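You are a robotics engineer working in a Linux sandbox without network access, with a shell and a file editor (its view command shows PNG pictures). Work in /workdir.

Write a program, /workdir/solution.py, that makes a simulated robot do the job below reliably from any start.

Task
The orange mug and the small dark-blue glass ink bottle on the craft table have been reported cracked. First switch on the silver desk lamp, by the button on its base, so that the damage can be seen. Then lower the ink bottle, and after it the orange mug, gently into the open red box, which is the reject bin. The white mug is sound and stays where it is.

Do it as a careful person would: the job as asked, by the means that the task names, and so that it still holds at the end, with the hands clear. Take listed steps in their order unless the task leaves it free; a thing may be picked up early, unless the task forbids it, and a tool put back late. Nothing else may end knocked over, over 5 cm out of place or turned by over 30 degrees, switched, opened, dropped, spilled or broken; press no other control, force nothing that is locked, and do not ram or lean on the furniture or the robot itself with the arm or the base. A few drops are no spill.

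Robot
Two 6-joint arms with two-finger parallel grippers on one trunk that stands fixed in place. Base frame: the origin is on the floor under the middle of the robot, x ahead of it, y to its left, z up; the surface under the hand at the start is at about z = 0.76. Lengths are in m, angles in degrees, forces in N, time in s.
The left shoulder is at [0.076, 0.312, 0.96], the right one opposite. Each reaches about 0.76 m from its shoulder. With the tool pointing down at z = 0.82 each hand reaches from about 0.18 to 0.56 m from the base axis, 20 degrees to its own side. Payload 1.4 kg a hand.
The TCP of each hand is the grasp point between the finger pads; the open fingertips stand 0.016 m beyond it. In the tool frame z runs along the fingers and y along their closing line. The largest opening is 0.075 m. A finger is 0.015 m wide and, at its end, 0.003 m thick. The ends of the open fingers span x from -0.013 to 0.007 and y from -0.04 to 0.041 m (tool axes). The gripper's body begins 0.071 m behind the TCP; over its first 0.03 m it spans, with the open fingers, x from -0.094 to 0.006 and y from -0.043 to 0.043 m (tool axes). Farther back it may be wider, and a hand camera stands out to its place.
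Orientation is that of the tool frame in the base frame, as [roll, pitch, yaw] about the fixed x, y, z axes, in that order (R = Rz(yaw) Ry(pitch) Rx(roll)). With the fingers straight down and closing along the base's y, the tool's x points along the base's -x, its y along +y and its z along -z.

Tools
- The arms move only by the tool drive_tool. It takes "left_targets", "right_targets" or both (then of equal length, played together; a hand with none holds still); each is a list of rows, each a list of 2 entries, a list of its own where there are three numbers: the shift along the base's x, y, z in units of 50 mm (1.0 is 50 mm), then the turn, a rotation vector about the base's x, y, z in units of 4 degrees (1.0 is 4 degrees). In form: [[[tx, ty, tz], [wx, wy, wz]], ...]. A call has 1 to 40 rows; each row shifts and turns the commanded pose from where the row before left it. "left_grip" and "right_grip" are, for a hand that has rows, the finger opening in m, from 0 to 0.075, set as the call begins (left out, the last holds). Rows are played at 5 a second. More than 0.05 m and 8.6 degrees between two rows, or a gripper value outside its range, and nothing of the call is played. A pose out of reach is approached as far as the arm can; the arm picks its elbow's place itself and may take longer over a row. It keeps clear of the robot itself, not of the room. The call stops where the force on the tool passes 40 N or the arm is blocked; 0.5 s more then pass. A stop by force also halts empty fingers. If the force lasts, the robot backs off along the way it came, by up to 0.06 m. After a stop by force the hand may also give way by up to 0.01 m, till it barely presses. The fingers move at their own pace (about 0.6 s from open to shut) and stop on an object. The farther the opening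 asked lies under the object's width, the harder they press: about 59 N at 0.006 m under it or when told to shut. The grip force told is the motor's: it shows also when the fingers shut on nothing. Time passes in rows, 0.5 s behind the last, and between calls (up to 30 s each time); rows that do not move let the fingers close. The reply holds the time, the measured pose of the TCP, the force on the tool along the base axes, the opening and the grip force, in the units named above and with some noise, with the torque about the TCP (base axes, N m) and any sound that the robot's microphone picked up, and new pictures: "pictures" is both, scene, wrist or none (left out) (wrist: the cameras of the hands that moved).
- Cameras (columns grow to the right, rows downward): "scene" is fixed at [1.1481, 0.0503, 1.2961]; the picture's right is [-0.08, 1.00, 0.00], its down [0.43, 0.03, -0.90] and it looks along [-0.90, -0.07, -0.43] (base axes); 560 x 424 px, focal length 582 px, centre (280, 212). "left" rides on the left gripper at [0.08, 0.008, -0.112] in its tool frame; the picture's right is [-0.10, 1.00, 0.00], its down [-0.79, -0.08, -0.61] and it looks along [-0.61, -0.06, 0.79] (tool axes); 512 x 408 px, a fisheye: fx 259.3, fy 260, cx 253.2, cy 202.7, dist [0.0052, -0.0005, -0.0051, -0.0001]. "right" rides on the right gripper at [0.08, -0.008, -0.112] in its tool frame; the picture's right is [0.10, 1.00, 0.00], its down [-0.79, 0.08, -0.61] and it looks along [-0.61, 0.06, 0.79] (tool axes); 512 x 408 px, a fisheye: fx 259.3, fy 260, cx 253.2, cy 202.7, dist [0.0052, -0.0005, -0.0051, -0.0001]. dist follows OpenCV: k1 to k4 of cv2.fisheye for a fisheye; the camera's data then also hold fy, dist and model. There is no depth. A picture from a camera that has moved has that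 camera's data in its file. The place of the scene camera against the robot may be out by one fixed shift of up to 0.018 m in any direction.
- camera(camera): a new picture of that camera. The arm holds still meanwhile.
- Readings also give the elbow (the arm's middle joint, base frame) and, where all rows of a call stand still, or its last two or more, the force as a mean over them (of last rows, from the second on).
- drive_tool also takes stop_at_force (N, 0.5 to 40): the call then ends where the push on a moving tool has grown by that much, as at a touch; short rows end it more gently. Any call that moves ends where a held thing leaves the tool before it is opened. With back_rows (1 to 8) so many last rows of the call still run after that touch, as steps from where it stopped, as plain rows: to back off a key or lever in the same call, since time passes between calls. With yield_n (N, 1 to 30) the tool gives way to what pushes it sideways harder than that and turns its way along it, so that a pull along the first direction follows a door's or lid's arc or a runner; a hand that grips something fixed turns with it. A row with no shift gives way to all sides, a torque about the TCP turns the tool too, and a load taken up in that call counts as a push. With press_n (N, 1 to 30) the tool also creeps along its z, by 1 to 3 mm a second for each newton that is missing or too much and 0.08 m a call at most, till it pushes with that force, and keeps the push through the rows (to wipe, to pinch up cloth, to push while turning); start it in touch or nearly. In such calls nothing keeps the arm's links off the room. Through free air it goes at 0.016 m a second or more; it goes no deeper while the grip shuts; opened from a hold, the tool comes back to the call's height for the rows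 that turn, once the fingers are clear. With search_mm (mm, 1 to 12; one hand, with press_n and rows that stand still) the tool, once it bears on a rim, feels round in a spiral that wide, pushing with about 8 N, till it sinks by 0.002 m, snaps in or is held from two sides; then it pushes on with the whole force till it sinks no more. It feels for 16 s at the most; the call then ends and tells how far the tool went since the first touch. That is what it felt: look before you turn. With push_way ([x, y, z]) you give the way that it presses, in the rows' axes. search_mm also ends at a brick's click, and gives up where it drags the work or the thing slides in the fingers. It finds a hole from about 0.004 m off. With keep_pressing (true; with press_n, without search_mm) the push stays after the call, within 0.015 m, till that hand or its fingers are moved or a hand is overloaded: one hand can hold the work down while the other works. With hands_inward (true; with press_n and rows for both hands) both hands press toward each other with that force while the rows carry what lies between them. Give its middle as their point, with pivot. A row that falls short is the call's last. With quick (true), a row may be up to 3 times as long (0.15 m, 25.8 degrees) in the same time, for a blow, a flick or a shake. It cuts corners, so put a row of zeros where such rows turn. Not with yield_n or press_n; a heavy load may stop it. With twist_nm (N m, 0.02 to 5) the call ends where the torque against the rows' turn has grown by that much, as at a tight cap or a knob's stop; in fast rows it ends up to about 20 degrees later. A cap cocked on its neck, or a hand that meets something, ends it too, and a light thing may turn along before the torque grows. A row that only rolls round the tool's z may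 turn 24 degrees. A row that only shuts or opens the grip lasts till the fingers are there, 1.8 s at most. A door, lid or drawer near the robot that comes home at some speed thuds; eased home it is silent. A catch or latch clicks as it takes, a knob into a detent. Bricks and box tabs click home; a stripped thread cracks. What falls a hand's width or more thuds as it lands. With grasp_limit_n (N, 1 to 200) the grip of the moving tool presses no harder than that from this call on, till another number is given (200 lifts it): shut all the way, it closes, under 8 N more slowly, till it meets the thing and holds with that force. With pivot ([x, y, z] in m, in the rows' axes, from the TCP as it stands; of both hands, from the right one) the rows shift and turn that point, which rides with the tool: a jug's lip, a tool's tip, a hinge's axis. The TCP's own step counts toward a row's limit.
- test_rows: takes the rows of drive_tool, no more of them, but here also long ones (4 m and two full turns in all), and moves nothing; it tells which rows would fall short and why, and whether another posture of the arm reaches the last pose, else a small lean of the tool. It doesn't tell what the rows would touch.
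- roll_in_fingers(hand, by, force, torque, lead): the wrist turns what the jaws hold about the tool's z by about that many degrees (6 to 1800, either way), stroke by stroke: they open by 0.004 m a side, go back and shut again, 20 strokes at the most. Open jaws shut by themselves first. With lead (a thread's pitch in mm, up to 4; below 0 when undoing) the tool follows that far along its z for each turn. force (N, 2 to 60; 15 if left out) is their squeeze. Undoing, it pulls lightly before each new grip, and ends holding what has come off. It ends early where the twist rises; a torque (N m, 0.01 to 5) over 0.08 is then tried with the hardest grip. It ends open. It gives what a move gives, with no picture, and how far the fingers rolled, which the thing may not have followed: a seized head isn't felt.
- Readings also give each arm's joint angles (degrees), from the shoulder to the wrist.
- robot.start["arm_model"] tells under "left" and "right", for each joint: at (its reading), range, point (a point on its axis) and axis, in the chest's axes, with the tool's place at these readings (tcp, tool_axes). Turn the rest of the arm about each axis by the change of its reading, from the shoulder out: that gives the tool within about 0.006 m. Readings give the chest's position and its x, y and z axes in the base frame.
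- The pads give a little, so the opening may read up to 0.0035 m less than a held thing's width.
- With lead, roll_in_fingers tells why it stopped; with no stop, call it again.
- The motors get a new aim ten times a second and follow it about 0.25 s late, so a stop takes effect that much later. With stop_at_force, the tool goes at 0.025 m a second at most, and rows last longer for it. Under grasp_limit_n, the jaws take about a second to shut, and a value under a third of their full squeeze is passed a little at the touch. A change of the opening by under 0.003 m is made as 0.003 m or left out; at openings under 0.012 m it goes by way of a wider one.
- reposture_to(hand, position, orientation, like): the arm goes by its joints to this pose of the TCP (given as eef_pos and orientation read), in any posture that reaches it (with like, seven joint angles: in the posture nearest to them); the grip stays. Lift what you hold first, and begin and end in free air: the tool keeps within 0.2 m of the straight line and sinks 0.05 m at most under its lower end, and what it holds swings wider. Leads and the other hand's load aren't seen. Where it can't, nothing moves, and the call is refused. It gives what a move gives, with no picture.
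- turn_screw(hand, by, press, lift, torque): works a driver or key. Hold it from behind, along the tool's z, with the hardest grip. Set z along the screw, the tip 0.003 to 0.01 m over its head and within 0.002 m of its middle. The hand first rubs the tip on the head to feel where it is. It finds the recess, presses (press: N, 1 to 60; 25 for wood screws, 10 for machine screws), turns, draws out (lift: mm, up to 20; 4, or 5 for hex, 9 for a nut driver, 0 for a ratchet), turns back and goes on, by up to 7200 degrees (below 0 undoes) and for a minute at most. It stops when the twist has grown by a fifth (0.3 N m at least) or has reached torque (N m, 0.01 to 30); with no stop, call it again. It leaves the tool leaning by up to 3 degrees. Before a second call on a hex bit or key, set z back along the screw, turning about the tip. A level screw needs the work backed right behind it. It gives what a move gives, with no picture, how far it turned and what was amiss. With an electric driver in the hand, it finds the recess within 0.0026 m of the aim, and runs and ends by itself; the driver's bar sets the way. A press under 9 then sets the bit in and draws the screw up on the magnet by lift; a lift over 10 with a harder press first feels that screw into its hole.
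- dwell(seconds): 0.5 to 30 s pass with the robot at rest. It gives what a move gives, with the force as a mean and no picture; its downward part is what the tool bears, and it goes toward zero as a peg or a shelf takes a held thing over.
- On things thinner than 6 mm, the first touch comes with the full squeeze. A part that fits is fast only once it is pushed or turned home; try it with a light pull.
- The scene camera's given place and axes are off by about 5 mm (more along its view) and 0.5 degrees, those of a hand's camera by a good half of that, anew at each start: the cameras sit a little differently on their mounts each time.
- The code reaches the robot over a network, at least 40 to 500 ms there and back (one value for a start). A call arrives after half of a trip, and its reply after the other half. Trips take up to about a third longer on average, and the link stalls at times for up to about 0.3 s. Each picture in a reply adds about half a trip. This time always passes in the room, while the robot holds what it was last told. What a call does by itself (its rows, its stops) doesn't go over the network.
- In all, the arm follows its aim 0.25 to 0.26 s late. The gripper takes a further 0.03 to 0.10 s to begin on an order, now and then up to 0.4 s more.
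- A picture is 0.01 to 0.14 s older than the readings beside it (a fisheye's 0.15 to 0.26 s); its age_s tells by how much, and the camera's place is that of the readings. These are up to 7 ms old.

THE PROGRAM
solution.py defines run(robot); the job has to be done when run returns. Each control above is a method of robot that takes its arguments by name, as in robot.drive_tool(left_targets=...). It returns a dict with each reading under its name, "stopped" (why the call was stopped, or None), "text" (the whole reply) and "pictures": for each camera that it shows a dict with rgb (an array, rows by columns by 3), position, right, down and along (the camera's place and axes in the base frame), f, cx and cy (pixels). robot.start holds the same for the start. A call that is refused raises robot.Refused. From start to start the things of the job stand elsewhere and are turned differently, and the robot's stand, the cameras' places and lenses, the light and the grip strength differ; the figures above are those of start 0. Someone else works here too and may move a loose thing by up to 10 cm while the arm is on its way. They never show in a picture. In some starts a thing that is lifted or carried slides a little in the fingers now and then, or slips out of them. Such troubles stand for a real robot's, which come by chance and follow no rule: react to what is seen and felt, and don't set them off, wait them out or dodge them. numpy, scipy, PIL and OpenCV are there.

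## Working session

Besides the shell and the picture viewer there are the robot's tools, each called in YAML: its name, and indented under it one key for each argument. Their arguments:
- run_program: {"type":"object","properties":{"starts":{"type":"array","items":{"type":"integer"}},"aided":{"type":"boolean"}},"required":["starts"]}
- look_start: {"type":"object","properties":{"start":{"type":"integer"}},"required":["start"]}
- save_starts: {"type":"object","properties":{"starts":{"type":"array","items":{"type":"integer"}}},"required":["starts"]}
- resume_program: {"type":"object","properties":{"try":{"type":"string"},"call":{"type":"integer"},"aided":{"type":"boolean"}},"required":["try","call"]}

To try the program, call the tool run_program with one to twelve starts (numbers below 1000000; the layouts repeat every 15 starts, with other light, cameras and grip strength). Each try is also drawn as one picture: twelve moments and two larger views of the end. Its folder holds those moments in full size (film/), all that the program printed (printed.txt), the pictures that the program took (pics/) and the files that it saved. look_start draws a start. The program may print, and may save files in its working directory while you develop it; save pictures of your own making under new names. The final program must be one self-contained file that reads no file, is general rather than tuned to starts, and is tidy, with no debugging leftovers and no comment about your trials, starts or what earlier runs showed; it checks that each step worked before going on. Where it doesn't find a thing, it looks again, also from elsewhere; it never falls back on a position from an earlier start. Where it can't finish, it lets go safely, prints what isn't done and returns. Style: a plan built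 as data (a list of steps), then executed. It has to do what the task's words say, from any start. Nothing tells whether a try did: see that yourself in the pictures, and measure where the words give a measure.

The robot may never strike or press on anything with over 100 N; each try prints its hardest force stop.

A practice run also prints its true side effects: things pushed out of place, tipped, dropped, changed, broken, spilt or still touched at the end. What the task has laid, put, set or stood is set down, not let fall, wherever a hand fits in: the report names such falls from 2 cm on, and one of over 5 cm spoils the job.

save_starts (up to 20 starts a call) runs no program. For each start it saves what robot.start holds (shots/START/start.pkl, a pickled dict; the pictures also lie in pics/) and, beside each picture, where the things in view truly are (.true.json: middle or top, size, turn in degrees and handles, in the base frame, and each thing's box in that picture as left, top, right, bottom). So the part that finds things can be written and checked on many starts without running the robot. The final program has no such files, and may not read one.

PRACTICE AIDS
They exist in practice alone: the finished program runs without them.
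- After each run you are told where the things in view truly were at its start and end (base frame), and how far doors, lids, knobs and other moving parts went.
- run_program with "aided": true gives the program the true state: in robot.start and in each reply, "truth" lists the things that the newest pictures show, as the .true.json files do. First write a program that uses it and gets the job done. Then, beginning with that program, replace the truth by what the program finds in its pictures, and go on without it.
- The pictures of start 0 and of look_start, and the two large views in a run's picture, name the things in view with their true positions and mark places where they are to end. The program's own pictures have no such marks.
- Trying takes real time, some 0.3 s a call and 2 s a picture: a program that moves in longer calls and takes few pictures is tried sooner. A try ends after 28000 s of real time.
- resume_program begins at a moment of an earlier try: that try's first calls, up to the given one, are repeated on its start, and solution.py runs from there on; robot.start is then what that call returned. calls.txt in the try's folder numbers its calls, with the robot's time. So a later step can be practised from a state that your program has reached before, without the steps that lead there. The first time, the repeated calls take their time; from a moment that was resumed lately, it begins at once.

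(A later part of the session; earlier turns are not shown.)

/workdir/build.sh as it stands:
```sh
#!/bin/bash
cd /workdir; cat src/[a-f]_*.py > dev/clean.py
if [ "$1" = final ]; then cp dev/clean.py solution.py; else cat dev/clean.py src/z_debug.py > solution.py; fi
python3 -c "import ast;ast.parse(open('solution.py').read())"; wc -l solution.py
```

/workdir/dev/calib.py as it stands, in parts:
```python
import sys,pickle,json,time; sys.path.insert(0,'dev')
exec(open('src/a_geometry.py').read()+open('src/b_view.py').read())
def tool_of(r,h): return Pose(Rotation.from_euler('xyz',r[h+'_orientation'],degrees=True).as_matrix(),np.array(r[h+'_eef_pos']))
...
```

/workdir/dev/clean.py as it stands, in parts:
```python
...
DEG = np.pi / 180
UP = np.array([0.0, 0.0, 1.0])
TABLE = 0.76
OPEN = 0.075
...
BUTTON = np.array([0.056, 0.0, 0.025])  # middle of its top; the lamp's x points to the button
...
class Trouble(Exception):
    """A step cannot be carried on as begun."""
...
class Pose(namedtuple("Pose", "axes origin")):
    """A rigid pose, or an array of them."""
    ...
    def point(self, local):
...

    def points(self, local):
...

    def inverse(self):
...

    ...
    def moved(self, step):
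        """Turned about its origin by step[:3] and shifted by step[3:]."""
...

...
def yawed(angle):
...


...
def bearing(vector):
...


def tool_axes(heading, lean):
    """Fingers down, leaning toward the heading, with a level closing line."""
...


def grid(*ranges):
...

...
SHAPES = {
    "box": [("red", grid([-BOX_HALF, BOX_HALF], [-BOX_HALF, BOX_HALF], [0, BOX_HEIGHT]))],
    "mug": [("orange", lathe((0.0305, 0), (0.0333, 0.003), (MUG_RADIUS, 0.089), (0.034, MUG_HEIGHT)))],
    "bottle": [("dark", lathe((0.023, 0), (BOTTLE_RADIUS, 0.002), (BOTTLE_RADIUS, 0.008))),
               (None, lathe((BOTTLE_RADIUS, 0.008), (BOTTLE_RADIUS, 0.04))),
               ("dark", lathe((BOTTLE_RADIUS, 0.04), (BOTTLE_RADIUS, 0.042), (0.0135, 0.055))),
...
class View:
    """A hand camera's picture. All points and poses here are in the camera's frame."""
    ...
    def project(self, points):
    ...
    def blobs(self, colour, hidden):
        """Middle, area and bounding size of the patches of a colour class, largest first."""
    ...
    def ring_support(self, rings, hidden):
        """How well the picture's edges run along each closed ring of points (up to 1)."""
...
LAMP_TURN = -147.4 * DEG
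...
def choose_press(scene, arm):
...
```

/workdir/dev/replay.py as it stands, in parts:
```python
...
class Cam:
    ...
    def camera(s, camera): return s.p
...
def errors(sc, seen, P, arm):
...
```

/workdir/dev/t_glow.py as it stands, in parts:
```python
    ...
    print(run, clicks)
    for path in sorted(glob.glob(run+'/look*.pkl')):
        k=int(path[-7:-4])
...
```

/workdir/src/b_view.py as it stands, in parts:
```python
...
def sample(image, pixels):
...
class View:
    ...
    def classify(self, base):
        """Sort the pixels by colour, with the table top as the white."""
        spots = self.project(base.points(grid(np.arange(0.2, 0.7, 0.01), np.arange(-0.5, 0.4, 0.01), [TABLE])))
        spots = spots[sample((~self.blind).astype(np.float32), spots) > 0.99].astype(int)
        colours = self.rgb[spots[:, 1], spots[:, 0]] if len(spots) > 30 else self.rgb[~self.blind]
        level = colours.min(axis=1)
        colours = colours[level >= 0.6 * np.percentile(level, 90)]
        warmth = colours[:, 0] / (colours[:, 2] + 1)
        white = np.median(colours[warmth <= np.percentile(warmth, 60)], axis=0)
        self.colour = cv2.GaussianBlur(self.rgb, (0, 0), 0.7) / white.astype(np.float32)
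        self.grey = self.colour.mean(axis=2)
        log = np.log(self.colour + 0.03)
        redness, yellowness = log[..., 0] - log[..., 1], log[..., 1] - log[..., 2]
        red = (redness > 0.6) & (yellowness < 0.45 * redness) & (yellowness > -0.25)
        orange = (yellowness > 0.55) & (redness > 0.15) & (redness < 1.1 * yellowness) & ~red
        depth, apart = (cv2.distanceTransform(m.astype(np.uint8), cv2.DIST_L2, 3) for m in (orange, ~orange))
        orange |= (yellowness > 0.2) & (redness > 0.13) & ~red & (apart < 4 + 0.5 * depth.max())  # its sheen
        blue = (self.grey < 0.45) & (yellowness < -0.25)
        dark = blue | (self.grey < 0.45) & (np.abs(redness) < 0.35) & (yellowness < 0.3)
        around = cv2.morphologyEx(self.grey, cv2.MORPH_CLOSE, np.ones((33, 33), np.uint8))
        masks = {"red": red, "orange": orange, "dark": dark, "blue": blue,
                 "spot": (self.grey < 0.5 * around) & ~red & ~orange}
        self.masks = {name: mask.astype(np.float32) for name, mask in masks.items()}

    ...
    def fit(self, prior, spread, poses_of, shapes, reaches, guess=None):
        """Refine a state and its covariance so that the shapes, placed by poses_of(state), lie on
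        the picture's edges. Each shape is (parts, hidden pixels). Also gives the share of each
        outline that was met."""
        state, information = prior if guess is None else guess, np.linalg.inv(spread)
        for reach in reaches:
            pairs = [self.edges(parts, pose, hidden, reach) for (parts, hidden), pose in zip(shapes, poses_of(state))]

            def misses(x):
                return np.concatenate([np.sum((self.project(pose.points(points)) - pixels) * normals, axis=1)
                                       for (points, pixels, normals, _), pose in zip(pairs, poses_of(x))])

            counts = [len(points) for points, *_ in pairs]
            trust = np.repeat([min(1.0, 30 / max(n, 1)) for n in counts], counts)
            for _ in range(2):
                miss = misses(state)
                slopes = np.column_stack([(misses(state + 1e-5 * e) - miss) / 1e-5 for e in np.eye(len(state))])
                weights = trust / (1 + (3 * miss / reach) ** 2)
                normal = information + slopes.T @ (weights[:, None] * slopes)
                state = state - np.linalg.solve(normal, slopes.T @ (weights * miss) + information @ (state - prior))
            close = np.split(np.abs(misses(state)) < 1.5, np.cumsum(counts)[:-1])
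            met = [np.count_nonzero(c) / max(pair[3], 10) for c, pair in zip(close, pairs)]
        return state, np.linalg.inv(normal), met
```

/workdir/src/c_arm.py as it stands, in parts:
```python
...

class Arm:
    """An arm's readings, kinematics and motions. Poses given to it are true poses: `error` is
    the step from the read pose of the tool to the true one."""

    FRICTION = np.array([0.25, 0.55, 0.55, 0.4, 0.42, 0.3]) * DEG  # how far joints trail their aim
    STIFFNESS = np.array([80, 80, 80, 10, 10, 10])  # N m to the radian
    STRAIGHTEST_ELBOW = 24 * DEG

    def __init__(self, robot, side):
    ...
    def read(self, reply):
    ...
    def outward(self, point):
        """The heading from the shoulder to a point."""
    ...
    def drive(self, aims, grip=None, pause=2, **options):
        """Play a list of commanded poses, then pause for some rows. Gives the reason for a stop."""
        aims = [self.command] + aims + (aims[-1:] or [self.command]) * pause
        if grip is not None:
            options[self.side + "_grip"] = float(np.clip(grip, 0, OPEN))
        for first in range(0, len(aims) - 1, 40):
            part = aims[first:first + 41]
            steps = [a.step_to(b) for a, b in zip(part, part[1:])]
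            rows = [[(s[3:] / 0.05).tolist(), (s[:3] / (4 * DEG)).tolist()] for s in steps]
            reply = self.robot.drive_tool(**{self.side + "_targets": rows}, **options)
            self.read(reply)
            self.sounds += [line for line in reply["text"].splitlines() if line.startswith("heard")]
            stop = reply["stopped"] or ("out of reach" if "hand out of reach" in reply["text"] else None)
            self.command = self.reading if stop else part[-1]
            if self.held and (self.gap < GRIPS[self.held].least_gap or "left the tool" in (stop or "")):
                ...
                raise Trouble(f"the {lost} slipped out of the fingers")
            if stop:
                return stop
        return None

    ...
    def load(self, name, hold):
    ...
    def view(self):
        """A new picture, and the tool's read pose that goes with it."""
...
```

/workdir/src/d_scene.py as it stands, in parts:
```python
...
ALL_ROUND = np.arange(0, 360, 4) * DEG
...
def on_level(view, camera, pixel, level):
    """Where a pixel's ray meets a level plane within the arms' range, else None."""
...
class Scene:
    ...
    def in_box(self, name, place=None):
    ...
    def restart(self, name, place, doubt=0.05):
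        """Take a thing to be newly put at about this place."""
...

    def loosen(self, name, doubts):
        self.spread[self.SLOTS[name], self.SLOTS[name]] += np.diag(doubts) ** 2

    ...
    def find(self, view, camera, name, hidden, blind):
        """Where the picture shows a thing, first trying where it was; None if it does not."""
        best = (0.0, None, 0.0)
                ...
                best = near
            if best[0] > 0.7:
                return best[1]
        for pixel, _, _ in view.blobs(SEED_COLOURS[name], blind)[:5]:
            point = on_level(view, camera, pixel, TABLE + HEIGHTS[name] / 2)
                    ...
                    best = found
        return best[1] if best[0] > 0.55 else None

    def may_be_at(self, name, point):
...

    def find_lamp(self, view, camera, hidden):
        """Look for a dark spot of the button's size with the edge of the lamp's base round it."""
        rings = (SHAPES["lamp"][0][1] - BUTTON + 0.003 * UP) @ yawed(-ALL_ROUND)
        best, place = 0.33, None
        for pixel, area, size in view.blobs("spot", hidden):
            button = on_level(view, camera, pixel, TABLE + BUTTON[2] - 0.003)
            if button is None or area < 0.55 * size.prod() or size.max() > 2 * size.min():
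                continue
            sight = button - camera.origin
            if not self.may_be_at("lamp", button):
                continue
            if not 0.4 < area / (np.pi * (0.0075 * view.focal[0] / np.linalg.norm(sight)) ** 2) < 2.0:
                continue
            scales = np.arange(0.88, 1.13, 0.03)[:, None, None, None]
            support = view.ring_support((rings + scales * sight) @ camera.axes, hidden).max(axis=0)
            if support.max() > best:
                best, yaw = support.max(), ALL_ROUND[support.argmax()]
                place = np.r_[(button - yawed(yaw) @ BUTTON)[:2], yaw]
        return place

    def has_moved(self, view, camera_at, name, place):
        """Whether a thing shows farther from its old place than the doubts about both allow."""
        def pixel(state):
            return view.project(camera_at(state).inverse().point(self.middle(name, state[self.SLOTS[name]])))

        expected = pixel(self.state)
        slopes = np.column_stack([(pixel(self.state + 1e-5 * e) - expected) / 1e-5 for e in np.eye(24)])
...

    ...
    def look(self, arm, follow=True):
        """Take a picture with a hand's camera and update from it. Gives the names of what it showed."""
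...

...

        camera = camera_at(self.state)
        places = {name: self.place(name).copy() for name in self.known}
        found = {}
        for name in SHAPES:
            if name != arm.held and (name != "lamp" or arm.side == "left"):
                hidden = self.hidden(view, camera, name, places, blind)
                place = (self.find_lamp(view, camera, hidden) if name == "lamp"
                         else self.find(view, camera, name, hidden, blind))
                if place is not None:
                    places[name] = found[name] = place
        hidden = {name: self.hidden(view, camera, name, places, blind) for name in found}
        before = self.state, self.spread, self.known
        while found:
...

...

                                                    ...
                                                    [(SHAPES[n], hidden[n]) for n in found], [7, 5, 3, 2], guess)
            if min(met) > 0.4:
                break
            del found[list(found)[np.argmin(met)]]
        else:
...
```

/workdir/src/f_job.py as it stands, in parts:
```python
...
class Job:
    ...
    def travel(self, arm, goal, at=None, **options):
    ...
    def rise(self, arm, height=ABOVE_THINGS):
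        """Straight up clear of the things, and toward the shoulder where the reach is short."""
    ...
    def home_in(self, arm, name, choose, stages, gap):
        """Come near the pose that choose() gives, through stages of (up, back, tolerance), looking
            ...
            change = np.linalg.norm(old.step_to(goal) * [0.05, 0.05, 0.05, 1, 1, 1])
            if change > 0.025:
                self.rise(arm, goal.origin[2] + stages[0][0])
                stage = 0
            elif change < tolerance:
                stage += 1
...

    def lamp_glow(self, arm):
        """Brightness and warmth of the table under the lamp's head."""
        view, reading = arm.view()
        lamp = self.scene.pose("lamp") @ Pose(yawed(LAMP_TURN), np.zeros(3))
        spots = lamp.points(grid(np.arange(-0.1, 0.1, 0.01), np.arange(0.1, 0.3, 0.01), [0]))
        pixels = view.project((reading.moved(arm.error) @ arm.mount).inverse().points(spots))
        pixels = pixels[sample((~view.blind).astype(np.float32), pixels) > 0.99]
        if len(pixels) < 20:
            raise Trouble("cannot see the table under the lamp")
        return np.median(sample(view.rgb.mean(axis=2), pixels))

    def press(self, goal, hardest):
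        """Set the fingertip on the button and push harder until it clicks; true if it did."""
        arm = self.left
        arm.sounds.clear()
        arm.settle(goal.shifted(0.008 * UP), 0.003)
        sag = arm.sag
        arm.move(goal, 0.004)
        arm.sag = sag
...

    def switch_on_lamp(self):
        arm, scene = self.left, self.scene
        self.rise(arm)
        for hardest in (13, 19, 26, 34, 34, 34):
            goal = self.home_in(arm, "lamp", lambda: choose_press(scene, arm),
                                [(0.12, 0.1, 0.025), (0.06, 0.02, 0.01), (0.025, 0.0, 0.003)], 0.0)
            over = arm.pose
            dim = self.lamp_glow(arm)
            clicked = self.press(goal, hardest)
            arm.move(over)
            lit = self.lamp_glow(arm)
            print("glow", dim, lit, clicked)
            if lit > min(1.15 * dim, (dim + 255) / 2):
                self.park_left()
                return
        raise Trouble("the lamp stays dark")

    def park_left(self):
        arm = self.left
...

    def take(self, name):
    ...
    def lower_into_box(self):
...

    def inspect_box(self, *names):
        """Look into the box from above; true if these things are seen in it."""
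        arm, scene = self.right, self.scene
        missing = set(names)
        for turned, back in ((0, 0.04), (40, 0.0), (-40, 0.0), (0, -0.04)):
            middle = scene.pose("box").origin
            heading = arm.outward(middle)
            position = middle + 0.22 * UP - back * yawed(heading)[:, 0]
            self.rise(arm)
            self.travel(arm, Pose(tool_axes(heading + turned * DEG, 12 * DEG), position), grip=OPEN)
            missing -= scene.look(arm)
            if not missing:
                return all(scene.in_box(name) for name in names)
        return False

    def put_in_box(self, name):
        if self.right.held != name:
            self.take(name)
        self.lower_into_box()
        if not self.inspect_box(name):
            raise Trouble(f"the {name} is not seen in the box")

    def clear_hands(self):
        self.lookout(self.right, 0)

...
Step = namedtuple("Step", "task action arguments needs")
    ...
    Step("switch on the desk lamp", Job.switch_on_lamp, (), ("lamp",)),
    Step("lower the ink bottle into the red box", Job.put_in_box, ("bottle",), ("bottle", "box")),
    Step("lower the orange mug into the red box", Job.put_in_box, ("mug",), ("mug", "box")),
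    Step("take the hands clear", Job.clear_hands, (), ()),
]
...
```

View /workdir/dev/g.png

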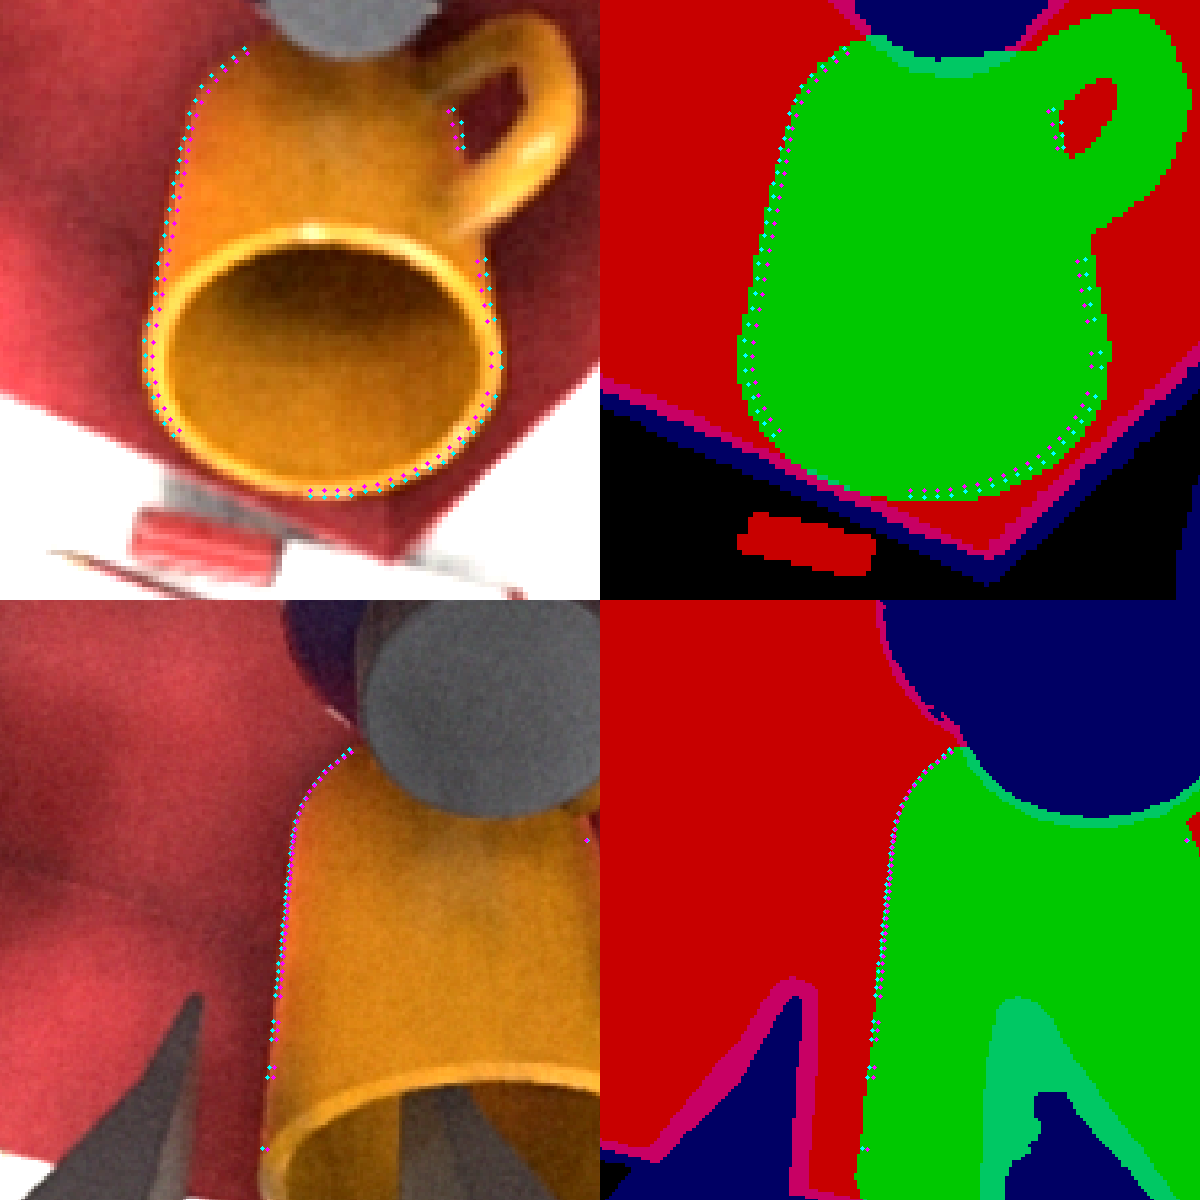

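```bash
cd /workdir && python3 - <<'E'
import json,glob
for s in sorted(glob.glob('shots/*'),key=lambda p:int(p.split('/')[-1])):
    f=glob.glob(s+'/pics/*scene*.true.json')
    if not f: continue
    T=json.load(open(f[0])); T=T if isinstance(T,list) else T.get('things',T)
    print(s,[(t['name'],t['size']) for t in T if t['name'] in('gift mug','blue ink bottle','open gift box','desk lamp','transfer mug')])
print(T)
E
```

```text
shots/0 [('blue ink bottle', [0.052, 0.052, 0.068]), ('open gift box', [0.17, 0.17, 0.08]), ('gift mug', [0.109, 0.07, 0.09]), ('transfer mug', [0.115, 0.076, 0.09]), ('desk lamp', [0.17, 0.374, 0.456])]
shots/1 [('blue ink bottle', [0.052, 0.052, 0.068]), ('open gift box', [0.17, 0.17, 0.08]), ('gift mug', [0.109, 0.07, 0.09]), ('desk lamp', [0.17, 0.374, 0.456]), ('transfer mug', [0.115, 0.076, 0.09])]
shots/2 [('blue ink bottle', [0.052, 0.052, 0.068]), ('open gift box', [0.17, 0.17, 0.08]), ('gift mug', [0.109, 0.07, 0.09]), ('transfer mug', [0.115, 0.076, 0.09]), ('desk lamp', [0.17, 0.374, 0.456])]
shots/3 [('blue ink bottle', [0.052, 0.052, 0.068]), ('open gift box', [0.17, 0.17, 0.08]), ('gift mug', [0.109, 0.07, 0.09]), ('desk lamp', [0.17, 0.374, 0.456]), ('transfer mug', [0.115, 0.076, 0.09])]
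shots/4 [('blue ink bottle', [0.052, 0.052, 0.068]), ('open gift box', [0.17, 0.17, 0.08]), ('gift mug', [0.109, 0.07, 0.09]), ('transfer mug', [0.115, 0.076, 0.09]), ('desk lamp', [0.17, 0.374, 0.456])]
shots/5 [('blue ink bottle', [0.052, 0.052, 0.068]), ('open gift box', [0.17, 0.17, 0.08]), ('gift mug', [0.109, 0.07, 0.09]), ('transfer mug', [0.115, 0.076, 0.09]), ('desk lamp', [0.17, 0.374, 0.456])]
shots/6 [('blue ink bottle', [0.052, 0.052, 0.068]), ('open gift box', [0.17, 0.17, 0.08]), ('gift mug', [0.109, 0.07, 0.09]), ('desk lamp', [0.17, 0.374, 0.456]), ('transfer mug', [0.115, 0.076, 0.09])]
shots/7 [('blue ink bottle', [0.052, 0.052, 0.068]), ('open gift box', [0.17, 0.17, 0.08]), ('gift mug', [0.109, 0.07, 0.09]), ('desk lamp', [0.17, 0.374, 0.456])]
shots/9 [('blue ink bottle', [0.052, 0.052, 0.068]), ('open gift box', [0.17, 0.17, 0.08]), ('gift mug', [0.109, 0.07, 0.09]), ('desk lamp', [0.17, 0.374, 0.456]), ('transfer mug', [0.115, 0.076, 0.09])]
shots/10 [('blue ink bottle', [0.052, 0.052, 0.068]), ('open gift box', [0.17, 0.17, 0.08]), ('gift mug', [0.109, 0.07, 0.09]), ('transfer mug', [0.115, 0.076, 0.09]), ('desk lamp', [0.17, 0.374, 0.456])]
shots/11 [('blue ink bottle', [0.052, 0.052, 0.068]), ('open gift box', [0.17, 0.17, 0.08]), ('gift mug', [0.109, 0.07, 0.09]), ('desk lamp', [0.17, 0.374, 0.456]), ('transfer mug', [0.115, 0.076, 0.09])]
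shots/12 [('blue ink bottle', [0.052, 0.052, 0.068]), ('open gift box', [0.17, 0.17, 0.08]), ('gift mug', [0.109, 0.07, 0.09]), ('desk lamp', [0.17, 0.374, 0.456]), ('transfer mug', [0.115, 0.076, 0.09])]
shots/13 [('blue ink bottle', [0.052, 0.052, 0.068]), ('open gift box', [0.17, 0.17, 0.08]), ('gift mug', [0.109, 0.07, 0.09]), ('desk lamp', [0.17, 0.374, 0.456]), ('transfer mug', [0.115, 0.076, 0.09])]
shots/14 [('blue ink bottle', [0.052, 0.052, 0.068]), ('open gift box', [0.17, 0.17, 0.08]), ('gift mug', [0.109, 0.07, 0.09]), ('desk lamp', [0.17, 0.374, 0.456]), ('transfer mug', [0.115, 0.076, 0.09])]
shots/15 [('blue ink bottle', [0.052, 0.052, 0.068]), ('open gift box', [0.17, 0.17, 0.08]), ('gift mug', [0.109, 0.07, 0.09]), ('desk lamp', [0.17, 0.374, 0.456]), ('transfer mug', [0.115, 0.076, 0.09])]
shots/16 [('blue ink bottle', [0.052, 0.052, 0.068]), ('open gift box', [0.17, 0.17, 0.08]), ('gift mug', [0.109, 0.07, 0.09]), ('desk lamp', [0.17, 0.374, 0.456]), ('transfer mug', [0.115, 0.076, 0.09])]
shots/17 [('blue ink bottle', [0.052, 0.052, 0.068]), ('open gift box', [0.17, 0.17, 0.08]), ('gift mug', [0.109, 0.07, 0.09]), ('transfer mug', [0.115, 0.076, 0.09]), ('desk lamp', [0.17, 0.374, 0.456])]
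shots/18 [('blue ink bottle', [0.052, 0.052, 0.068]), ('open gift box', [0.17, 0.17, 0.08]), ('gift mug', [0.109, 0.07, 0.09]), ('desk lamp', [0.17, 0.374, 0.456]), ('transfer mug', [0.115, 0.076, 0.09])]
shots/19 [('blue ink bottle', [0.052, 0.052, 0.068]), ('open gift box', [0.17, 0.17, 0.08]), ('gift mug', [0.109, 0.07, 0.09]), ('desk lamp', [0.17, 0.374, 0.456]), ('transfer mug', [0.115, 0.076, 0.09])]
shots/22 [('blue ink bottle', [0.052, 0.052, 0.068]), ('open gift box', [0.17, 0.17, 0.08]), ('gift mug', [0.109, 0.07, 0.09]), ('desk lamp', [0.17, 0.374, 0.456])]
shots/23 [('blue ink bottle', [0.052, 0.052, 0.068]), ('open gift box', [0.17, 0.17, 0.08]), ('gift mug', [0.109, 0.07, 0.09]), ('transfer mug', [0.115, 0.076, 0.09]), ('desk lamp', [0.17, 0.374, 0.456])]
shots/38 [('blue ink bottle', [0.052, 0.052, 0.068]), ('open gift box', [0.17, 0.17, 0.08]), ('gift mug', [0.109, 0.07, 0.09]), ('transfer mug', [0.115, 0.076, 0.09]), ('desk lamp', [0.17, 0.374, 0.456])]
[{'name': 'desk lamp switch', 'centre': [0.4, 0.231, 0.782], 'handles': [[0.4, 0.231, 0.785]], 'moves': 'slides', 'axis': [0.0, 0.0, -1.0], 'now': -0.0, 'shut_open': [0.0, 0.002], 'box': [312, 297, 320, 303]}, {'name': 'blue ink bottle', 'centre': [0.37, 0.06, 0.794], 'size': [0.052, 0.052, 0.068], 'yaw': -90.0, 'tilt': 0, 'foot_top_z': [0.76, 0.828], 'box': [241, 266, 259, 295]}, {'name': 'open gift box', 'centre': [0.382, -0.113, 0.8], 'size': [0.17, 0.17, 0.08], 'yaw': -153.0, 'tilt': 0, 'foot_top_z': [0.76, 0.84], 'box': [124, 234, 218, 294]}, {'name': 'gift mug', 'centre': [0.509, 0.08, 0.805], 'size': [0.109, 0.07, 0.09], 'yaw': 0.0, 'tilt': 0, 'foot_top_z': [0.76, 0.85], 'handles': [[0.556, 0.08, 0.811]], 'box': [198, 261, 241, 320]}, {'name': 'transfer mug', 'centre': [0.449, -0.34, 0.805], 'size':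 [0.115, 0.076, 0.09], 'yaw': 0.0, 'tilt': 0, 'foot_top_z': [0.76, 0.85], 'handles': [[0.499, -0.34, 0.811]], 'box': [53, 228, 99, 275]}, {'name': 'roll of washi tape', 'centre': [0.6, -0.28, 0.767], 'size': [0.042, 0.042, 0.015], 'yaw': -90.0, 'tilt': 0, 'foot_top_z': [0.76, 0.775], 'box': [27, 290, 51, 304]}, {'name': 'roll of washi tape', 'centre': [0.6, -0.18, 0.767], 'size': [0.042, 0.042, 0.015], 'yaw': -90.0, 'tilt': 0, 'foot_top_z': [0.76, 0.775], 'box': [64, 298, 88, 314]}, {'name': 'roll of washi tape', 'centre': [0.63, -0.23, 0.767], 'size': [0.042, 0.042, 0.015], 'yaw': -90.0, 'tilt': 0, 'foot_top_z': [0.76, 0.775], 'box': [33, 299, 57, 315]}, {'name': 'memo pad', 'centre': [0.64, -0.4, 0.764], 'size': [0.08, 0.12, 0.009], 'yaw': -91.0, 'tilt': 0, 'foot_top_z': [0.76, 0.769], 'box': [0, 282, 21, 298]}, {'name': 'desk lamp', 'centre': [0.451, 0.3, 0.988], 'size': [0.17, 0.374, 0.456], 'yaw': 177.0, 'tilt': 0, 'foot_top_z': [0.76, 1.216], 'box': [244, 63, 463, 337]}, {'name': 'marker pen', 'centre': [0.59, -0.04, 0.769], 'size': [0.135, 0.02, 0.018], 'yaw': -82.0, 'tilt': 0, 'foot_top_z': [0.76, 0.778], 'box': [102, 307, 121, 316]}, {'name': 'memo pad', 'centre': [0.65, -0.51, 0.764], 'size': [0.08, 0.12, 0.009], 'yaw': -94.0, 'tilt': 0, 'foot_top_z': [0.76, 0.769]}, {'name': 'lid', 'centre': [0.37, 0.06, 0.823], 'size': [0.032, 0.032, 0.016], 'yaw': -90.0, 'tilt': 0, 'foot_top_z': [0.815, 0.831], 'box': [238, 256, 254, 268]}, {'name': 'pencil', 'centre': [0.635, -0.04, 0.764], 'size': [0.172, 0.008, 0.008], 'yaw': -95.0, 'tilt': 0, 'foot_top_z': [0.76, 0.768], 'box': [85, 317, 98, 323]}, {'name': 'wooden gift tag', 'centre': [0.78, -0.3, 0.762], 'size': [0.052, 0.096, 0.004], 'yaw': -94.0, 'tilt': 0, 'foot_top_z': [0.76, 0.764]}, {'name': 'wooden gift tag', 'centre':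 [0.78, -0.37, 0.762], 'size': [0.052, 0.096, 0.004], 'yaw': -90.0, 'tilt': 0, 'foot_top_z': [0.76, 0.764]}]
```

```bash
cd /workdir/dev && cat > t_rad.py <<'E'
import sys
from replay import *
_edges=View.edges; L={}
def edges(s,parts,pose,hid,reach):
    for n in ('mug','bottle','box'):
        if parts is SHAPES[n]: L[n]=(s,pose,hid)
    return _edges(s,parts,pose,hid,reach)
View.edges=edges; R={}
for run in sorted(glob.glob('/workdir/runs/011_*')):
    for path in sorted(glob.glob(run+'/look*.pkl')):
        sc,arm,d=load(path)
        if arm.side=='left': continue
        L.clear(); seen=sc.look(arm,**d['k'])
        for n,(v,pose,hid) in L.items():
            pts,px,nm,tr=_edges(v,SHAPES[n],pose,hid,6)
            if len(pts)<20: continue
            P=pose.points(pts); res=-np.sum((v.project(P)-px)*nm,1); dist=np.linalg.norm(P,axis=1)
            key=(n,'held' if arm.held==n else 'box' if sc.in_box(n) else 'table', 'near' if dist.mean()<0.2 else 'far')
            R.setdefault(key,[]).append(np.c_[res,res*dist/0.26,pts[:,2]])
for k,v in sorted(R.items()):
    v=np.vstack(v); print(k,len(v),'px %.2f'%np.mean(v[:,0]),[ '%.2f'%np.mean(v[(v[:,2]>=a)&(v[:,2]<b),1]) if ((v[:,2]>=a)&(v[:,2]<b)).any() else '-' for a,b in ((-1,0.005),(0.005,0.03),(0.03,0.056),(0.056,0.079),(0.079,1))])
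E
python3 t_rad.py
```

```text
('bottle', 'box', 'far') 1440 px 0.13 ['-', '-', '0.02', '0.24', '-']
('bottle', 'box', 'near') 898 px 0.43 ['-2.83', '-', '0.28', '0.16', '-']
('bottle', 'held', 'near') 1354 px -0.05 ['-0.04', '-', '-0.07', '0.02', '-']
('bottle', 'table', 'far') 711 px 0.19 ['0.15', '-', '0.06', '0.53', '-']
('bottle', 'table', 'near') 1127 px 0.15 ['-0.05', '-', '0.01', '0.29', '-']
('box', 'table', 'far') 9953 px -0.05 ['-0.01', '-0.20', '-0.19', '-0.09', '-0.04']
('box', 'table', 'near') 3750 px -0.07 ['0.03', '-0.11', '-0.06', '0.04', '-0.06']
('mug', 'box', 'far') 1059 px 1.23 ['0.86', '1.72', '1.54', '1.68', '1.61']
('mug', 'box', 'near') 545 px 1.75 ['0.22', '1.22', '1.14', '1.43', '1.58']
('mug', 'held', 'near') 1946 px -0.03 ['-0.03', '0.07', '0.00', '0.04', '-0.10']
('mug', 'table', 'far') 2062 px 0.19 ['0.18', '-0.00', '0.30', '0.27', '0.40']
('mug', 'table', 'near') 1211 px 0.10 ['-0.10', '-0.26', '0.11', '0.47', '0.10']
```

```bash
cd /workdir && python3 - <<'E'
import re
def sub(path, old, new):
    s=open(path).read(); assert s.count(old)==1,(path,old,s.count(old)); open(path,'w').write(s.replace(old,new))
d='src/d_scene.py'
sub(d,'''        """Where the picture shows a thing, first trying where it was; None if it does not."""''',
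'''        """How well and where the picture shows a thing, first trying where it was."""''')
sub(d,'''            if best[0] > 0.7:
                return best[1]
''','''            if best[0] > 0.7:
                return best[:2]
''')
sub(d,"        return best[1] if best[0] > 0.55 else None\n","        return best[:2]\n")
s=open(d).read()
a=s.index('    def find_lamp('); b=s.index('    def has_moved(')
s=s[:a]+'''    def find_lamp(self, view, camera, hidden):
        """Look for a dark spot of the button's size where it was, or else with the edge of the
        lamp's base round it."""
        buttons = []
        for pixel, area, size in view.blobs("spot", hidden):
            button = on_level(view, camera, pixel, TABLE + BUTTON[2] - 0.003)
            if button is not None and area > 0.55 * size.prod() and size.max() < 2 * size.min():
                radius = 0.0075 * view.focal[0] / np.linalg.norm(button - camera.origin)
                if 0.4 < area / (np.pi * radius ** 2) < 2.0 and self.may_be_at("lamp", button):
                    buttons.append(button)
        if "lamp" in self.known and buttons:
            shifts = (np.array(buttons) - self.pose("lamp").point(BUTTON)) * [1, 1, 0]
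            shift = min(shifts, key=np.linalg.norm)
            if np.linalg.norm(shift) < 0.012:
                return 1.0, self.place("lamp") + shift
        rings = (SHAPES["lamp"][0][1] - BUTTON + 0.003 * UP) @ yawed(-ALL_ROUND)
        scales = np.arange(0.88, 1.13, 0.03)[:, None, None, None]
        best, place = 0.0, None
        for button in buttons:
            support = view.ring_support((rings + scales * (button - camera.origin)) @ camera.axes, hidden).max(axis=0)
            if support.max() > best:
                best, yaw = support.max(), ALL_ROUND[support.argmax()]
                place = np.r_[(button - yawed(yaw) @ BUTTON)[:2], yaw]
        return best + 0.22, place

'''+s[b:]
open(d,'w').write(s)
sub(d,'''        found = {}
''','''        found, sure = {}, set()
''')
sub(d,'''                place = (self.find_lamp(view, camera, hidden) if name == "lamp"
                         else self.find(view, camera, name, hidden, blind))
                if place is not None:
                    places[name] = found[name] = place
''','''                score, place = (self.find_lamp(view, camera, hidden) if name == "lamp"
                                else self.find(view, camera, name, hidden, blind))
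                if score > 0.55:
                    if name == "box":
                        places.update(self.carried_along(place))
                    places[name] = found[name] = place
                if score > 0.85:
                    sure.add(name)
''')
sub(d,'''            if min(met) > 0.4:
                break
''','''            met = np.add(met, [0.3 * (name in sure) for name in found])
            if min(met) > 0.4:
                break
''')
open('/tmp/x','w')
E
grep -n "carried_along" src/*.py
```

```text
src/d_scene.py:206:                        places.update(self.carried_along(place))
```

```bash
cd /workdir && python3 - <<'E'
def sub(path, old, new):
    s=open(path).read(); assert s.count(old)==1,(path,old,s.count(old)); open(path,'w').write(s.replace(old,new))
d='src/d_scene.py'
sub(d,'''        places = {name: self.place(name).copy() for name in self.known}
        found, sure = {}, set()
        for name in SHAPES:
            if name != arm.held and (name != "lamp" or arm.side == "left"):
                hidden = self.hidden(view, camera, name, places, blind)
''','''        found, sure = {}, set()

        def hidden_for(name):
            return self.hidden(view, camera, name, {n: self.place(n) for n in self.known} | found, blind)

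        for name in SHAPES:
            if name != arm.held and (name != "lamp" or arm.side == "left"):
                hidden = hidden_for(name)
''')
sub(d,'''                    if name == "box":
                        places.update(self.carried_along(place))
                    places[name] = found[name] = place
''','''                    found[name] = place
                if score > 0.7 and name == "box" and name in self.known and self.has_moved(view, camera_at, name, place):
                    self.move_box(place)
''')
sub(d,'''        hidden = {name: self.hidden(view, camera, name, places, blind) for name in found}
''','''        hidden = {name: hidden_for(name) for name in found}
''')
sub(d,'''    def loosen(self, name, doubts):''','''    def move_box(self, place):
        """Take the box to have been moved here with all that is in it."""
        move = self.pose("box", place) @ self.pose("box").inverse()
        for name in [name for name in self.known if self.in_box(name)]:
            pose = move @ self.pose(name)
            self.restart(name, np.r_[pose.origin[:2], bearing(pose.axes[:, 0])])
        self.restart("box", place)

    def loosen(self, name, doubts):''')
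b='src/b_view.py'
sub(b,"np.abs(misses(state)) < 1.5","np.abs(misses(state)) < 2")
f='src/f_job.py'
sub(f,'''            if stop:
                raise Trouble(f"the {arm.side} hand was stopped on its way: {stop}")''','''            if stop and stop != OUT_OF_REACH:
                raise Trouble(f"the {arm.side} hand was stopped on its way: {stop}")''')
sub('src/c_arm.py','''("out of reach" if "hand out of reach" in reply["text"] else None)''','''(OUT_OF_REACH if OUT_OF_REACH in reply["text"] else None)''')
sub('src/c_arm.py','''class Arm:''','''OUT_OF_REACH = "hand out of reach"


class Arm:''')
sub(f,'''            if change > 0.025:
                self.rise(arm, goal.origin[2] + stages[0][0])
                stage = 0
''','''            if change > 0.025 and stage:
                self.rise(arm, goal.origin[2] + stages[0][0])
                goal, room, stage = old, 0, 0
''')
s=open(f).read()
a=s.index('    def lamp_glow('); b=s.index('    def press(')
s=s[:a]+'''    def lamp_glow(self, arm):
        """How much brighter and warmer the table is toward the lamp's head than beside its foot."""
        view, reading = arm.view()
        into = (reading.moved(arm.error) @ arm.mount).inverse()
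        lamp = self.scene.pose("lamp") @ Pose(yawed(LAMP_TURN), np.zeros(3))
        levels = []
        for low, high in ((0.05, 0.13), (-0.09, -0.01)):
            spots = grid(np.arange(-0.18, 0.18, 0.005), np.arange(low, high, 0.005), [0])
            spots = lamp.points(spots[np.linalg.norm(spots, axis=1) > 0.105])
            pixels = view.project(into.points(spots[spots[:, 0] < lamp.origin[0] + 0.02]))
            pixels = pixels[sample((~view.blind).astype(np.float32), pixels) > 0.99]
            red, blue = (np.log(sample(view.rgb[..., c], pixels) + 1) for c in (0, 2))
            if len(pixels) < 20:
                raise Trouble("cannot see the table by the lamp")
            levels.append(np.median((2 * red - blue)[red >= np.median(red)]))
        return levels[0] - levels[1]

'''+s[b:]
a=s.index('    def switch_on_lamp('); b=s.index('    def park_left(')
s=s[:a]+'''    def switch_on_lamp(self):
        arm, scene = self.left, self.scene
        self.rise(arm)
        for hardest in (13, 26, 34):
            goal = self.home_in(arm, "lamp", lambda: choose_press(scene, arm),
                                [(0.12, 0.1, 0.025), (0.06, 0.02, 0.01), (0.025, 0.0, 0.003)], 0.0)
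            over = arm.pose
            before = self.lamp_glow(arm)
            clicked = self.press(goal, hardest)
            arm.move(over)
            after = self.lamp_glow(arm)
            print("glow", before, after, clicked)
            if after - before > (0.03 if clicked else 0.12):
                return
        raise Trouble("the lamp stays dark")

'''+s[b:]
a=s.index('    def inspect_box('); b=s.index('    def clear_hands(')
s=s[:a]+'''    def inspect_box(self, *names):
        """Look into the box from above; true if these things are seen in it."""
        arm, scene = self.right, self.scene
        missing = set(names)
        for turned, back in ((0, 0.05), (40, 0.03), (-40, 0.03), (0, 0.1)):
            middle = scene.pose("box").origin
            heading = arm.outward(middle)
            position = middle + 0.22 * UP - back * yawed(heading)[:, 0]
            self.rise(arm)
            self.travel(arm, Pose(tool_axes(heading + turned * DEG, 14 * DEG), position), grip=OPEN)
            missing -= scene.look(arm)
            if not missing:
                return all(scene.in_box(name) for name in names)
        return False

    def put_in_box(self, name):
        if not self.scene.in_box(name):
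            if self.right.held != name:
                self.take(name)
            self.lower_into_box()
        if not self.inspect_box(name):
            raise Trouble(f"the {name} is not seen in the box")

'''+s[b:]
s=s.replace('''    Step("lower the ink bottle''','''    Step("take the left hand clear", Job.park_left, (), ()),
    Step("lower the ink bottle''').replace('"take the hands clear"','"take the right hand clear"')
open(f,'w').write(s)
E
./build.sh && cd dev && python3 t_met.py 011_start0:15,95,113 011_start4:130,139 | grep -v search
```

```text
1315 solution.py
011_start0 15
   find box (0.0, array([ 0.47269317, -0.14446248, -0.11620752]))
   find mug (np.float32(0.9245208), array([0.54745134, 0.05002478, 3.35103216]))
   find bottle (np.float32(0.71436685), array([ 0.42718077,  0.05517058, -0.19910902]))
   lamp (1.0, array([0.50436918, 0.19711822, 2.56629677]))
   met [0.84 0.99 0.9 ] [(43, np.int64(51)), (77, np.int64(78)), (165, np.int64(184))]
{'bottle': (7, -5, 0), 'lamp': (6, -2, -1), 'mug': (7, -6, -1)}
011_start0 95
   find box (np.float32(0.9504555), array([ 0.46988111, -0.14384967, -0.11102212]))
   find mug (np.float32(0.88689595), array([ 0.50776139, -0.11874808,  2.8630517 ]))
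   find bottle (np.float32(0.930131), array([ 0.43381931, -0.1488397 , -0.0764474 ]))
   met [0.94 0.49 0.98] [(205, np.int64(217)), (59, np.int64(84)), (57, np.int64(58))]
{'bottle': (6, -5, 0), 'box': (5, -5, 1), 'mug': (7, -4, 1)}
011_start0 113
   find box (np.float32(0.9728755), array([ 0.46953645, -0.14364711, -0.10178942]))
   find mug (np.float32(0.93177915), array([ 0.50508305, -0.11955934,  2.86233997]))
   find bottle (np.float32(0.9691207), array([ 0.43438266, -0.14945616, -0.07650491]))
   met [0.91 0.4  0.88] [(211, np.int64(231)), (45, np.int64(112)), (104, np.int64(118))]
{'bottle': (7, -5, 0), 'box': (6, -5, 1), 'mug': (7, -6, 1)}
011_start4 130
   find box (0.0, array([ 0.46049792, -0.15488735,  0.74406464]))
   find mug (np.float32(0.9253856), array([0.54547125, 0.07595671, 0.        ]))
   find bottle (np.float32(0.7353644), array([0.42632076, 0.05127201, 0.05132808]))
   lamp (0.22, None)
   met [0.67 0.99] [(34, np.int64(51)), (77, np.int64(78))]
{'bottle': (5, -4, 0), 'mug': (6, -4, 0)}
011_start4 139
   find box (0.0, array([ 0.46095462, -0.15499802,  0.74940653]))
   find mug (np.float32(0.92294145), array([0.54433543, 0.07611965, 0.        ]))
   find bottle (np.float32(0.73815167), array([0.42631872, 0.05125447, 0.05016975]))
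   lamp (0.22, None)
   met [0.69 1.  ] [(34, np.int64(49)), (76, np.int64(76))]
{'bottle': (5, -4, 0), 'mug': (6, -3, 0)}
```

```bash
cd /workdir/dev && cat > t1.py <<'E'
from replay import *
T=[]
for r,k in (('011_start4',130),('011_start4',29),('011_start4',15),('011_start1',27),('011_start2',14),('011_start0',27)):
    sc,arm,d=load(f'/workdir/runs/{r}/look{k:03d}.pkl'); v,rd=arm.view()
    cam=rd.moved(arm.error)@arm.mount; p=v.project(cam.inverse().point(sc.pose('lamp').point(BUTTON))).astype(int)
    sl=np.s_[p[1]-40:p[1]+40,p[0]-40:p[0]+40]
    around = cv2.morphologyEx(v.grey, cv2.MORPH_CLOSE, np.ones((33, 33), np.uint8))
    print([(b[1],b[2]) for b in v.blobs('spot',v.blind) if np.linalg.norm(b[0]-p)<20], (v.grey/around)[p[1]-12:p[1]+12:2,p[0]].round(2))
    T.append(np.vstack([cv2.resize(x,None,fx=4,fy=4,interpolation=0) for x in (v.rgb[sl][...,::-1].astype(np.uint8),np.dstack([v.masks['spot'][sl]*255]*3).astype(np.uint8))]))
cv2.imwrite('g.png',np.hstack(T))
E
python3 t1.py
```

```text
[(np.int32(209), array([25, 16], dtype=int32)), (np.int32(58), array([16,  6], dtype=int32))] [0.24 0.26 0.43 0.56 0.56 0.47 0.47 0.48 0.74 0.9  0.91 0.94]
[(np.int32(340), array([25, 19], dtype=int32))] [0.19 0.22 0.36 0.53 0.52 0.47 0.43 0.48 0.7  0.94 0.97 0.97]
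[(np.int32(355), array([24, 18], dtype=int32))] [0.19 0.21 0.34 0.51 0.5  0.44 0.42 0.48 0.74 0.93 0.98 0.98]
[(np.int32(341), array([25, 18], dtype=int32))] [0.22 0.26 0.44 0.54 0.5  0.45 0.45 0.54 0.84 1.   1.   1.  ]
[(np.int32(408), array([25, 19], dtype=int32))] [0.15 0.17 0.25 0.42 0.45 0.4  0.37 0.39 0.54 0.9  0.97 0.97]
[(np.int32(373), array([25, 18], dtype=int32))] [0.2  0.26 0.42 0.48 0.44 0.42 0.46 0.56 0.91 1.   0.98 0.96]
```

View /workdir/dev/g.png

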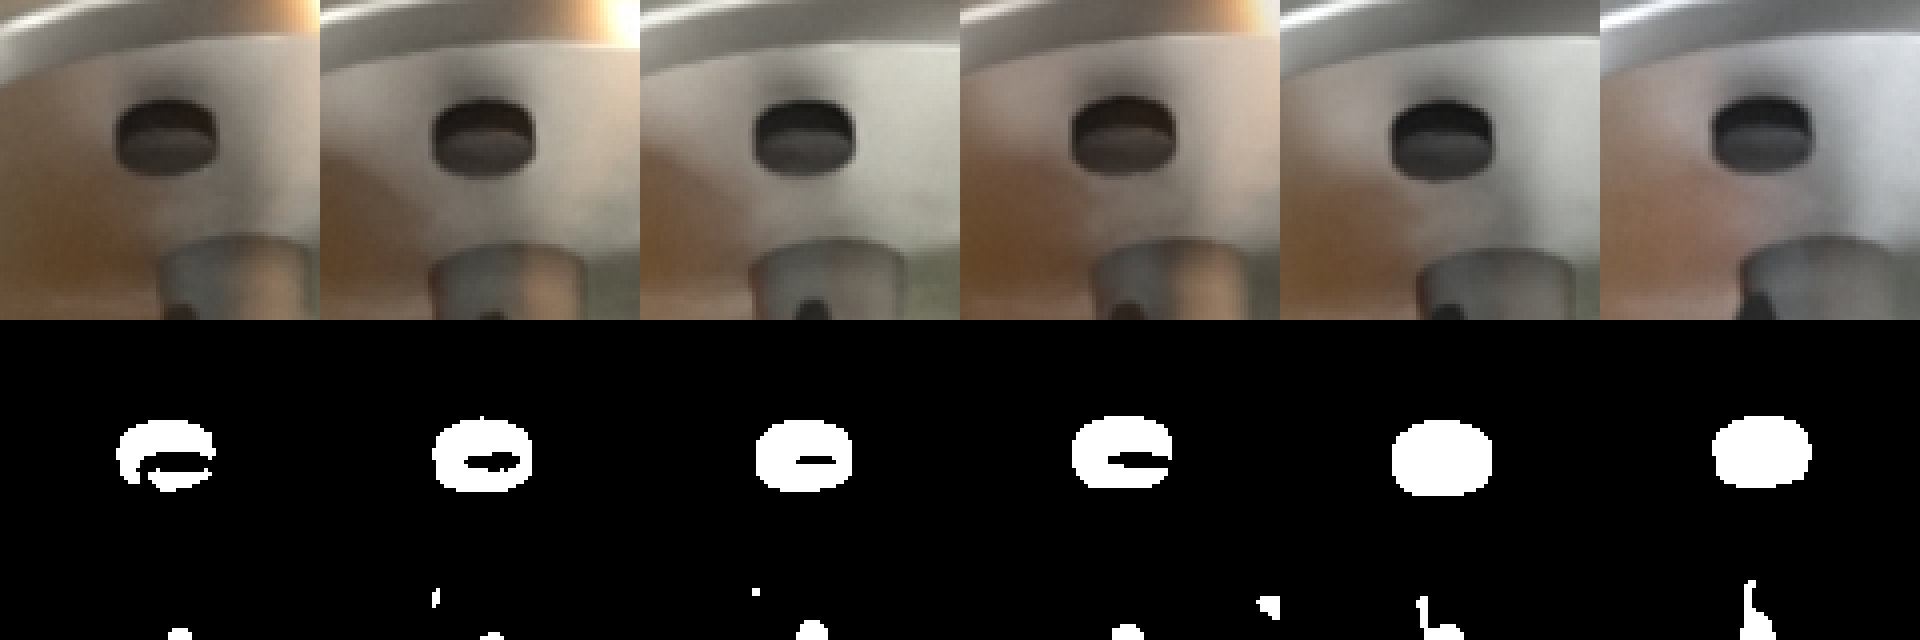

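```bash
cd /workdir && sed -i 's/"spot": (self.grey < 0.5 \* around)/"spot": (self.grey < 0.62 * around)/' src/b_view.py && ./build.sh && cd dev && cat > t_lamp.py <<'E'
import sys
from replay import *
bad=0;n=0
for run in sorted(sum([glob.glob('/workdir/runs/'+a) for a in sys.argv[1:]], [])):
    out=[]
    for path in sorted(glob.glob(run+'/look*.pkl')):
        try: sc,arm,d=load(path)
        except Exception: continue
        if arm.side!='left' or 'lamp' not in d['truth']: continue
        for forget in (0,1):
            sc,arm,d=load(path)
            if forget: sc.known.discard('lamp')
            if forget and arm.pose.origin[2]<0.85: continue
            seen=sc.look(arm,**d['k']); e=errors(sc,seen,d['truth'],arm).get('lamp'); n+=1
            if e is None or max(map(abs,e))>12: out.append((path[-7:-4],forget,round(arm.pose.origin[2],2),e)); bad+=1
    print(run,out)
print(bad,n)
E
python3 t_lamp.py '011_*' '010_*' '009_*' '008_*'
```

```text
1315 solution.py
/workdir/runs/008_start0 []
/workdir/runs/008_start3 []
/workdir/runs/009_start0 []
/workdir/runs/010_start0 [('011', 0, np.float64(0.92), None), ('011', 1, np.float64(0.92), None), ('015', 0, np.float64(0.92), None), ('015', 1, np.float64(0.92), None), ('019', 0, np.float64(0.92), None), ('019', 1, np.float64(0.92), None)]
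/workdir/runs/010_start3 []
/workdir/runs/011_start0 [('018', 0, np.float64(0.92), None), ('018', 1, np.float64(0.92), None)]
/workdir/runs/011_start1 []
/workdir/runs/011_start2 [('008', 0, np.float64(0.97), None), ('008', 1, np.float64(0.97), None)]
/workdir/runs/011_start4 [('049', 0, np.float64(0.92), (-25, 9, 55)), ('049', 1, np.float64(0.92), (-25, 9, 55)), ('073', 0, np.float64(0.92), None), ('073', 1, np.float64(0.92), None), ('102', 0, np.float64(0.92), None), ('102', 1, np.float64(0.92), None), ('135', 0, np.float64(0.92), None), ('135', 1, np.float64(0.92), None), ('170', 0, np.float64(0.92), None), ('170', 1, np.float64(0.92), None), ('179', 0, np.float64(0.92), None), ('179', 1, np.float64(0.92), None)]
22 161
```

```bash
cd /workdir/dev && sed -i "s/for r,k in (.*/for r,k in (('010_start0',11),('011_start0',18),('011_start2',8),('011_start4',49),('011_start4',73),('011_start4',102)):/; s/p=v.project(cam.inverse().point(sc.pose('lamp').point(BUTTON)))/p=v.project(cam.inverse().point(sc.pose('lamp',d['truth']['lamp'][:3]).point(BUTTON)))/" t1.py && python3 t1.py
```

```text
[] [0.95 0.91 0.66 0.17 0.22 0.35 0.32 0.26 0.36 0.59 0.6  0.61]
[(np.int32(286), array([20, 18], dtype=int32))] [0.84 0.84 0.83 0.81 0.77 0.66 0.37 0.29 0.39 0.41 0.38 0.38]
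[(np.int32(850), array([103,  33], dtype=int32))] [0.64 0.73 0.79 0.76 0.7  0.3  0.2  0.28 0.27 0.25 0.51 0.61]
[(np.int32(93), array([24,  7], dtype=int32))] [0.95 0.88 0.82 0.46 0.16 0.26 0.31 0.26 0.3  0.6  0.67 0.68]
[(np.int32(106), array([24,  8], dtype=int32))] [0.94 0.87 0.83 0.58 0.18 0.22 0.32 0.28 0.28 0.58 0.69 0.7 ]
[(np.int32(88), array([24,  6], dtype=int32))] [0.96 0.9  0.84 0.63 0.19 0.23 0.33 0.3  0.26 0.47 0.67 0.67]
```

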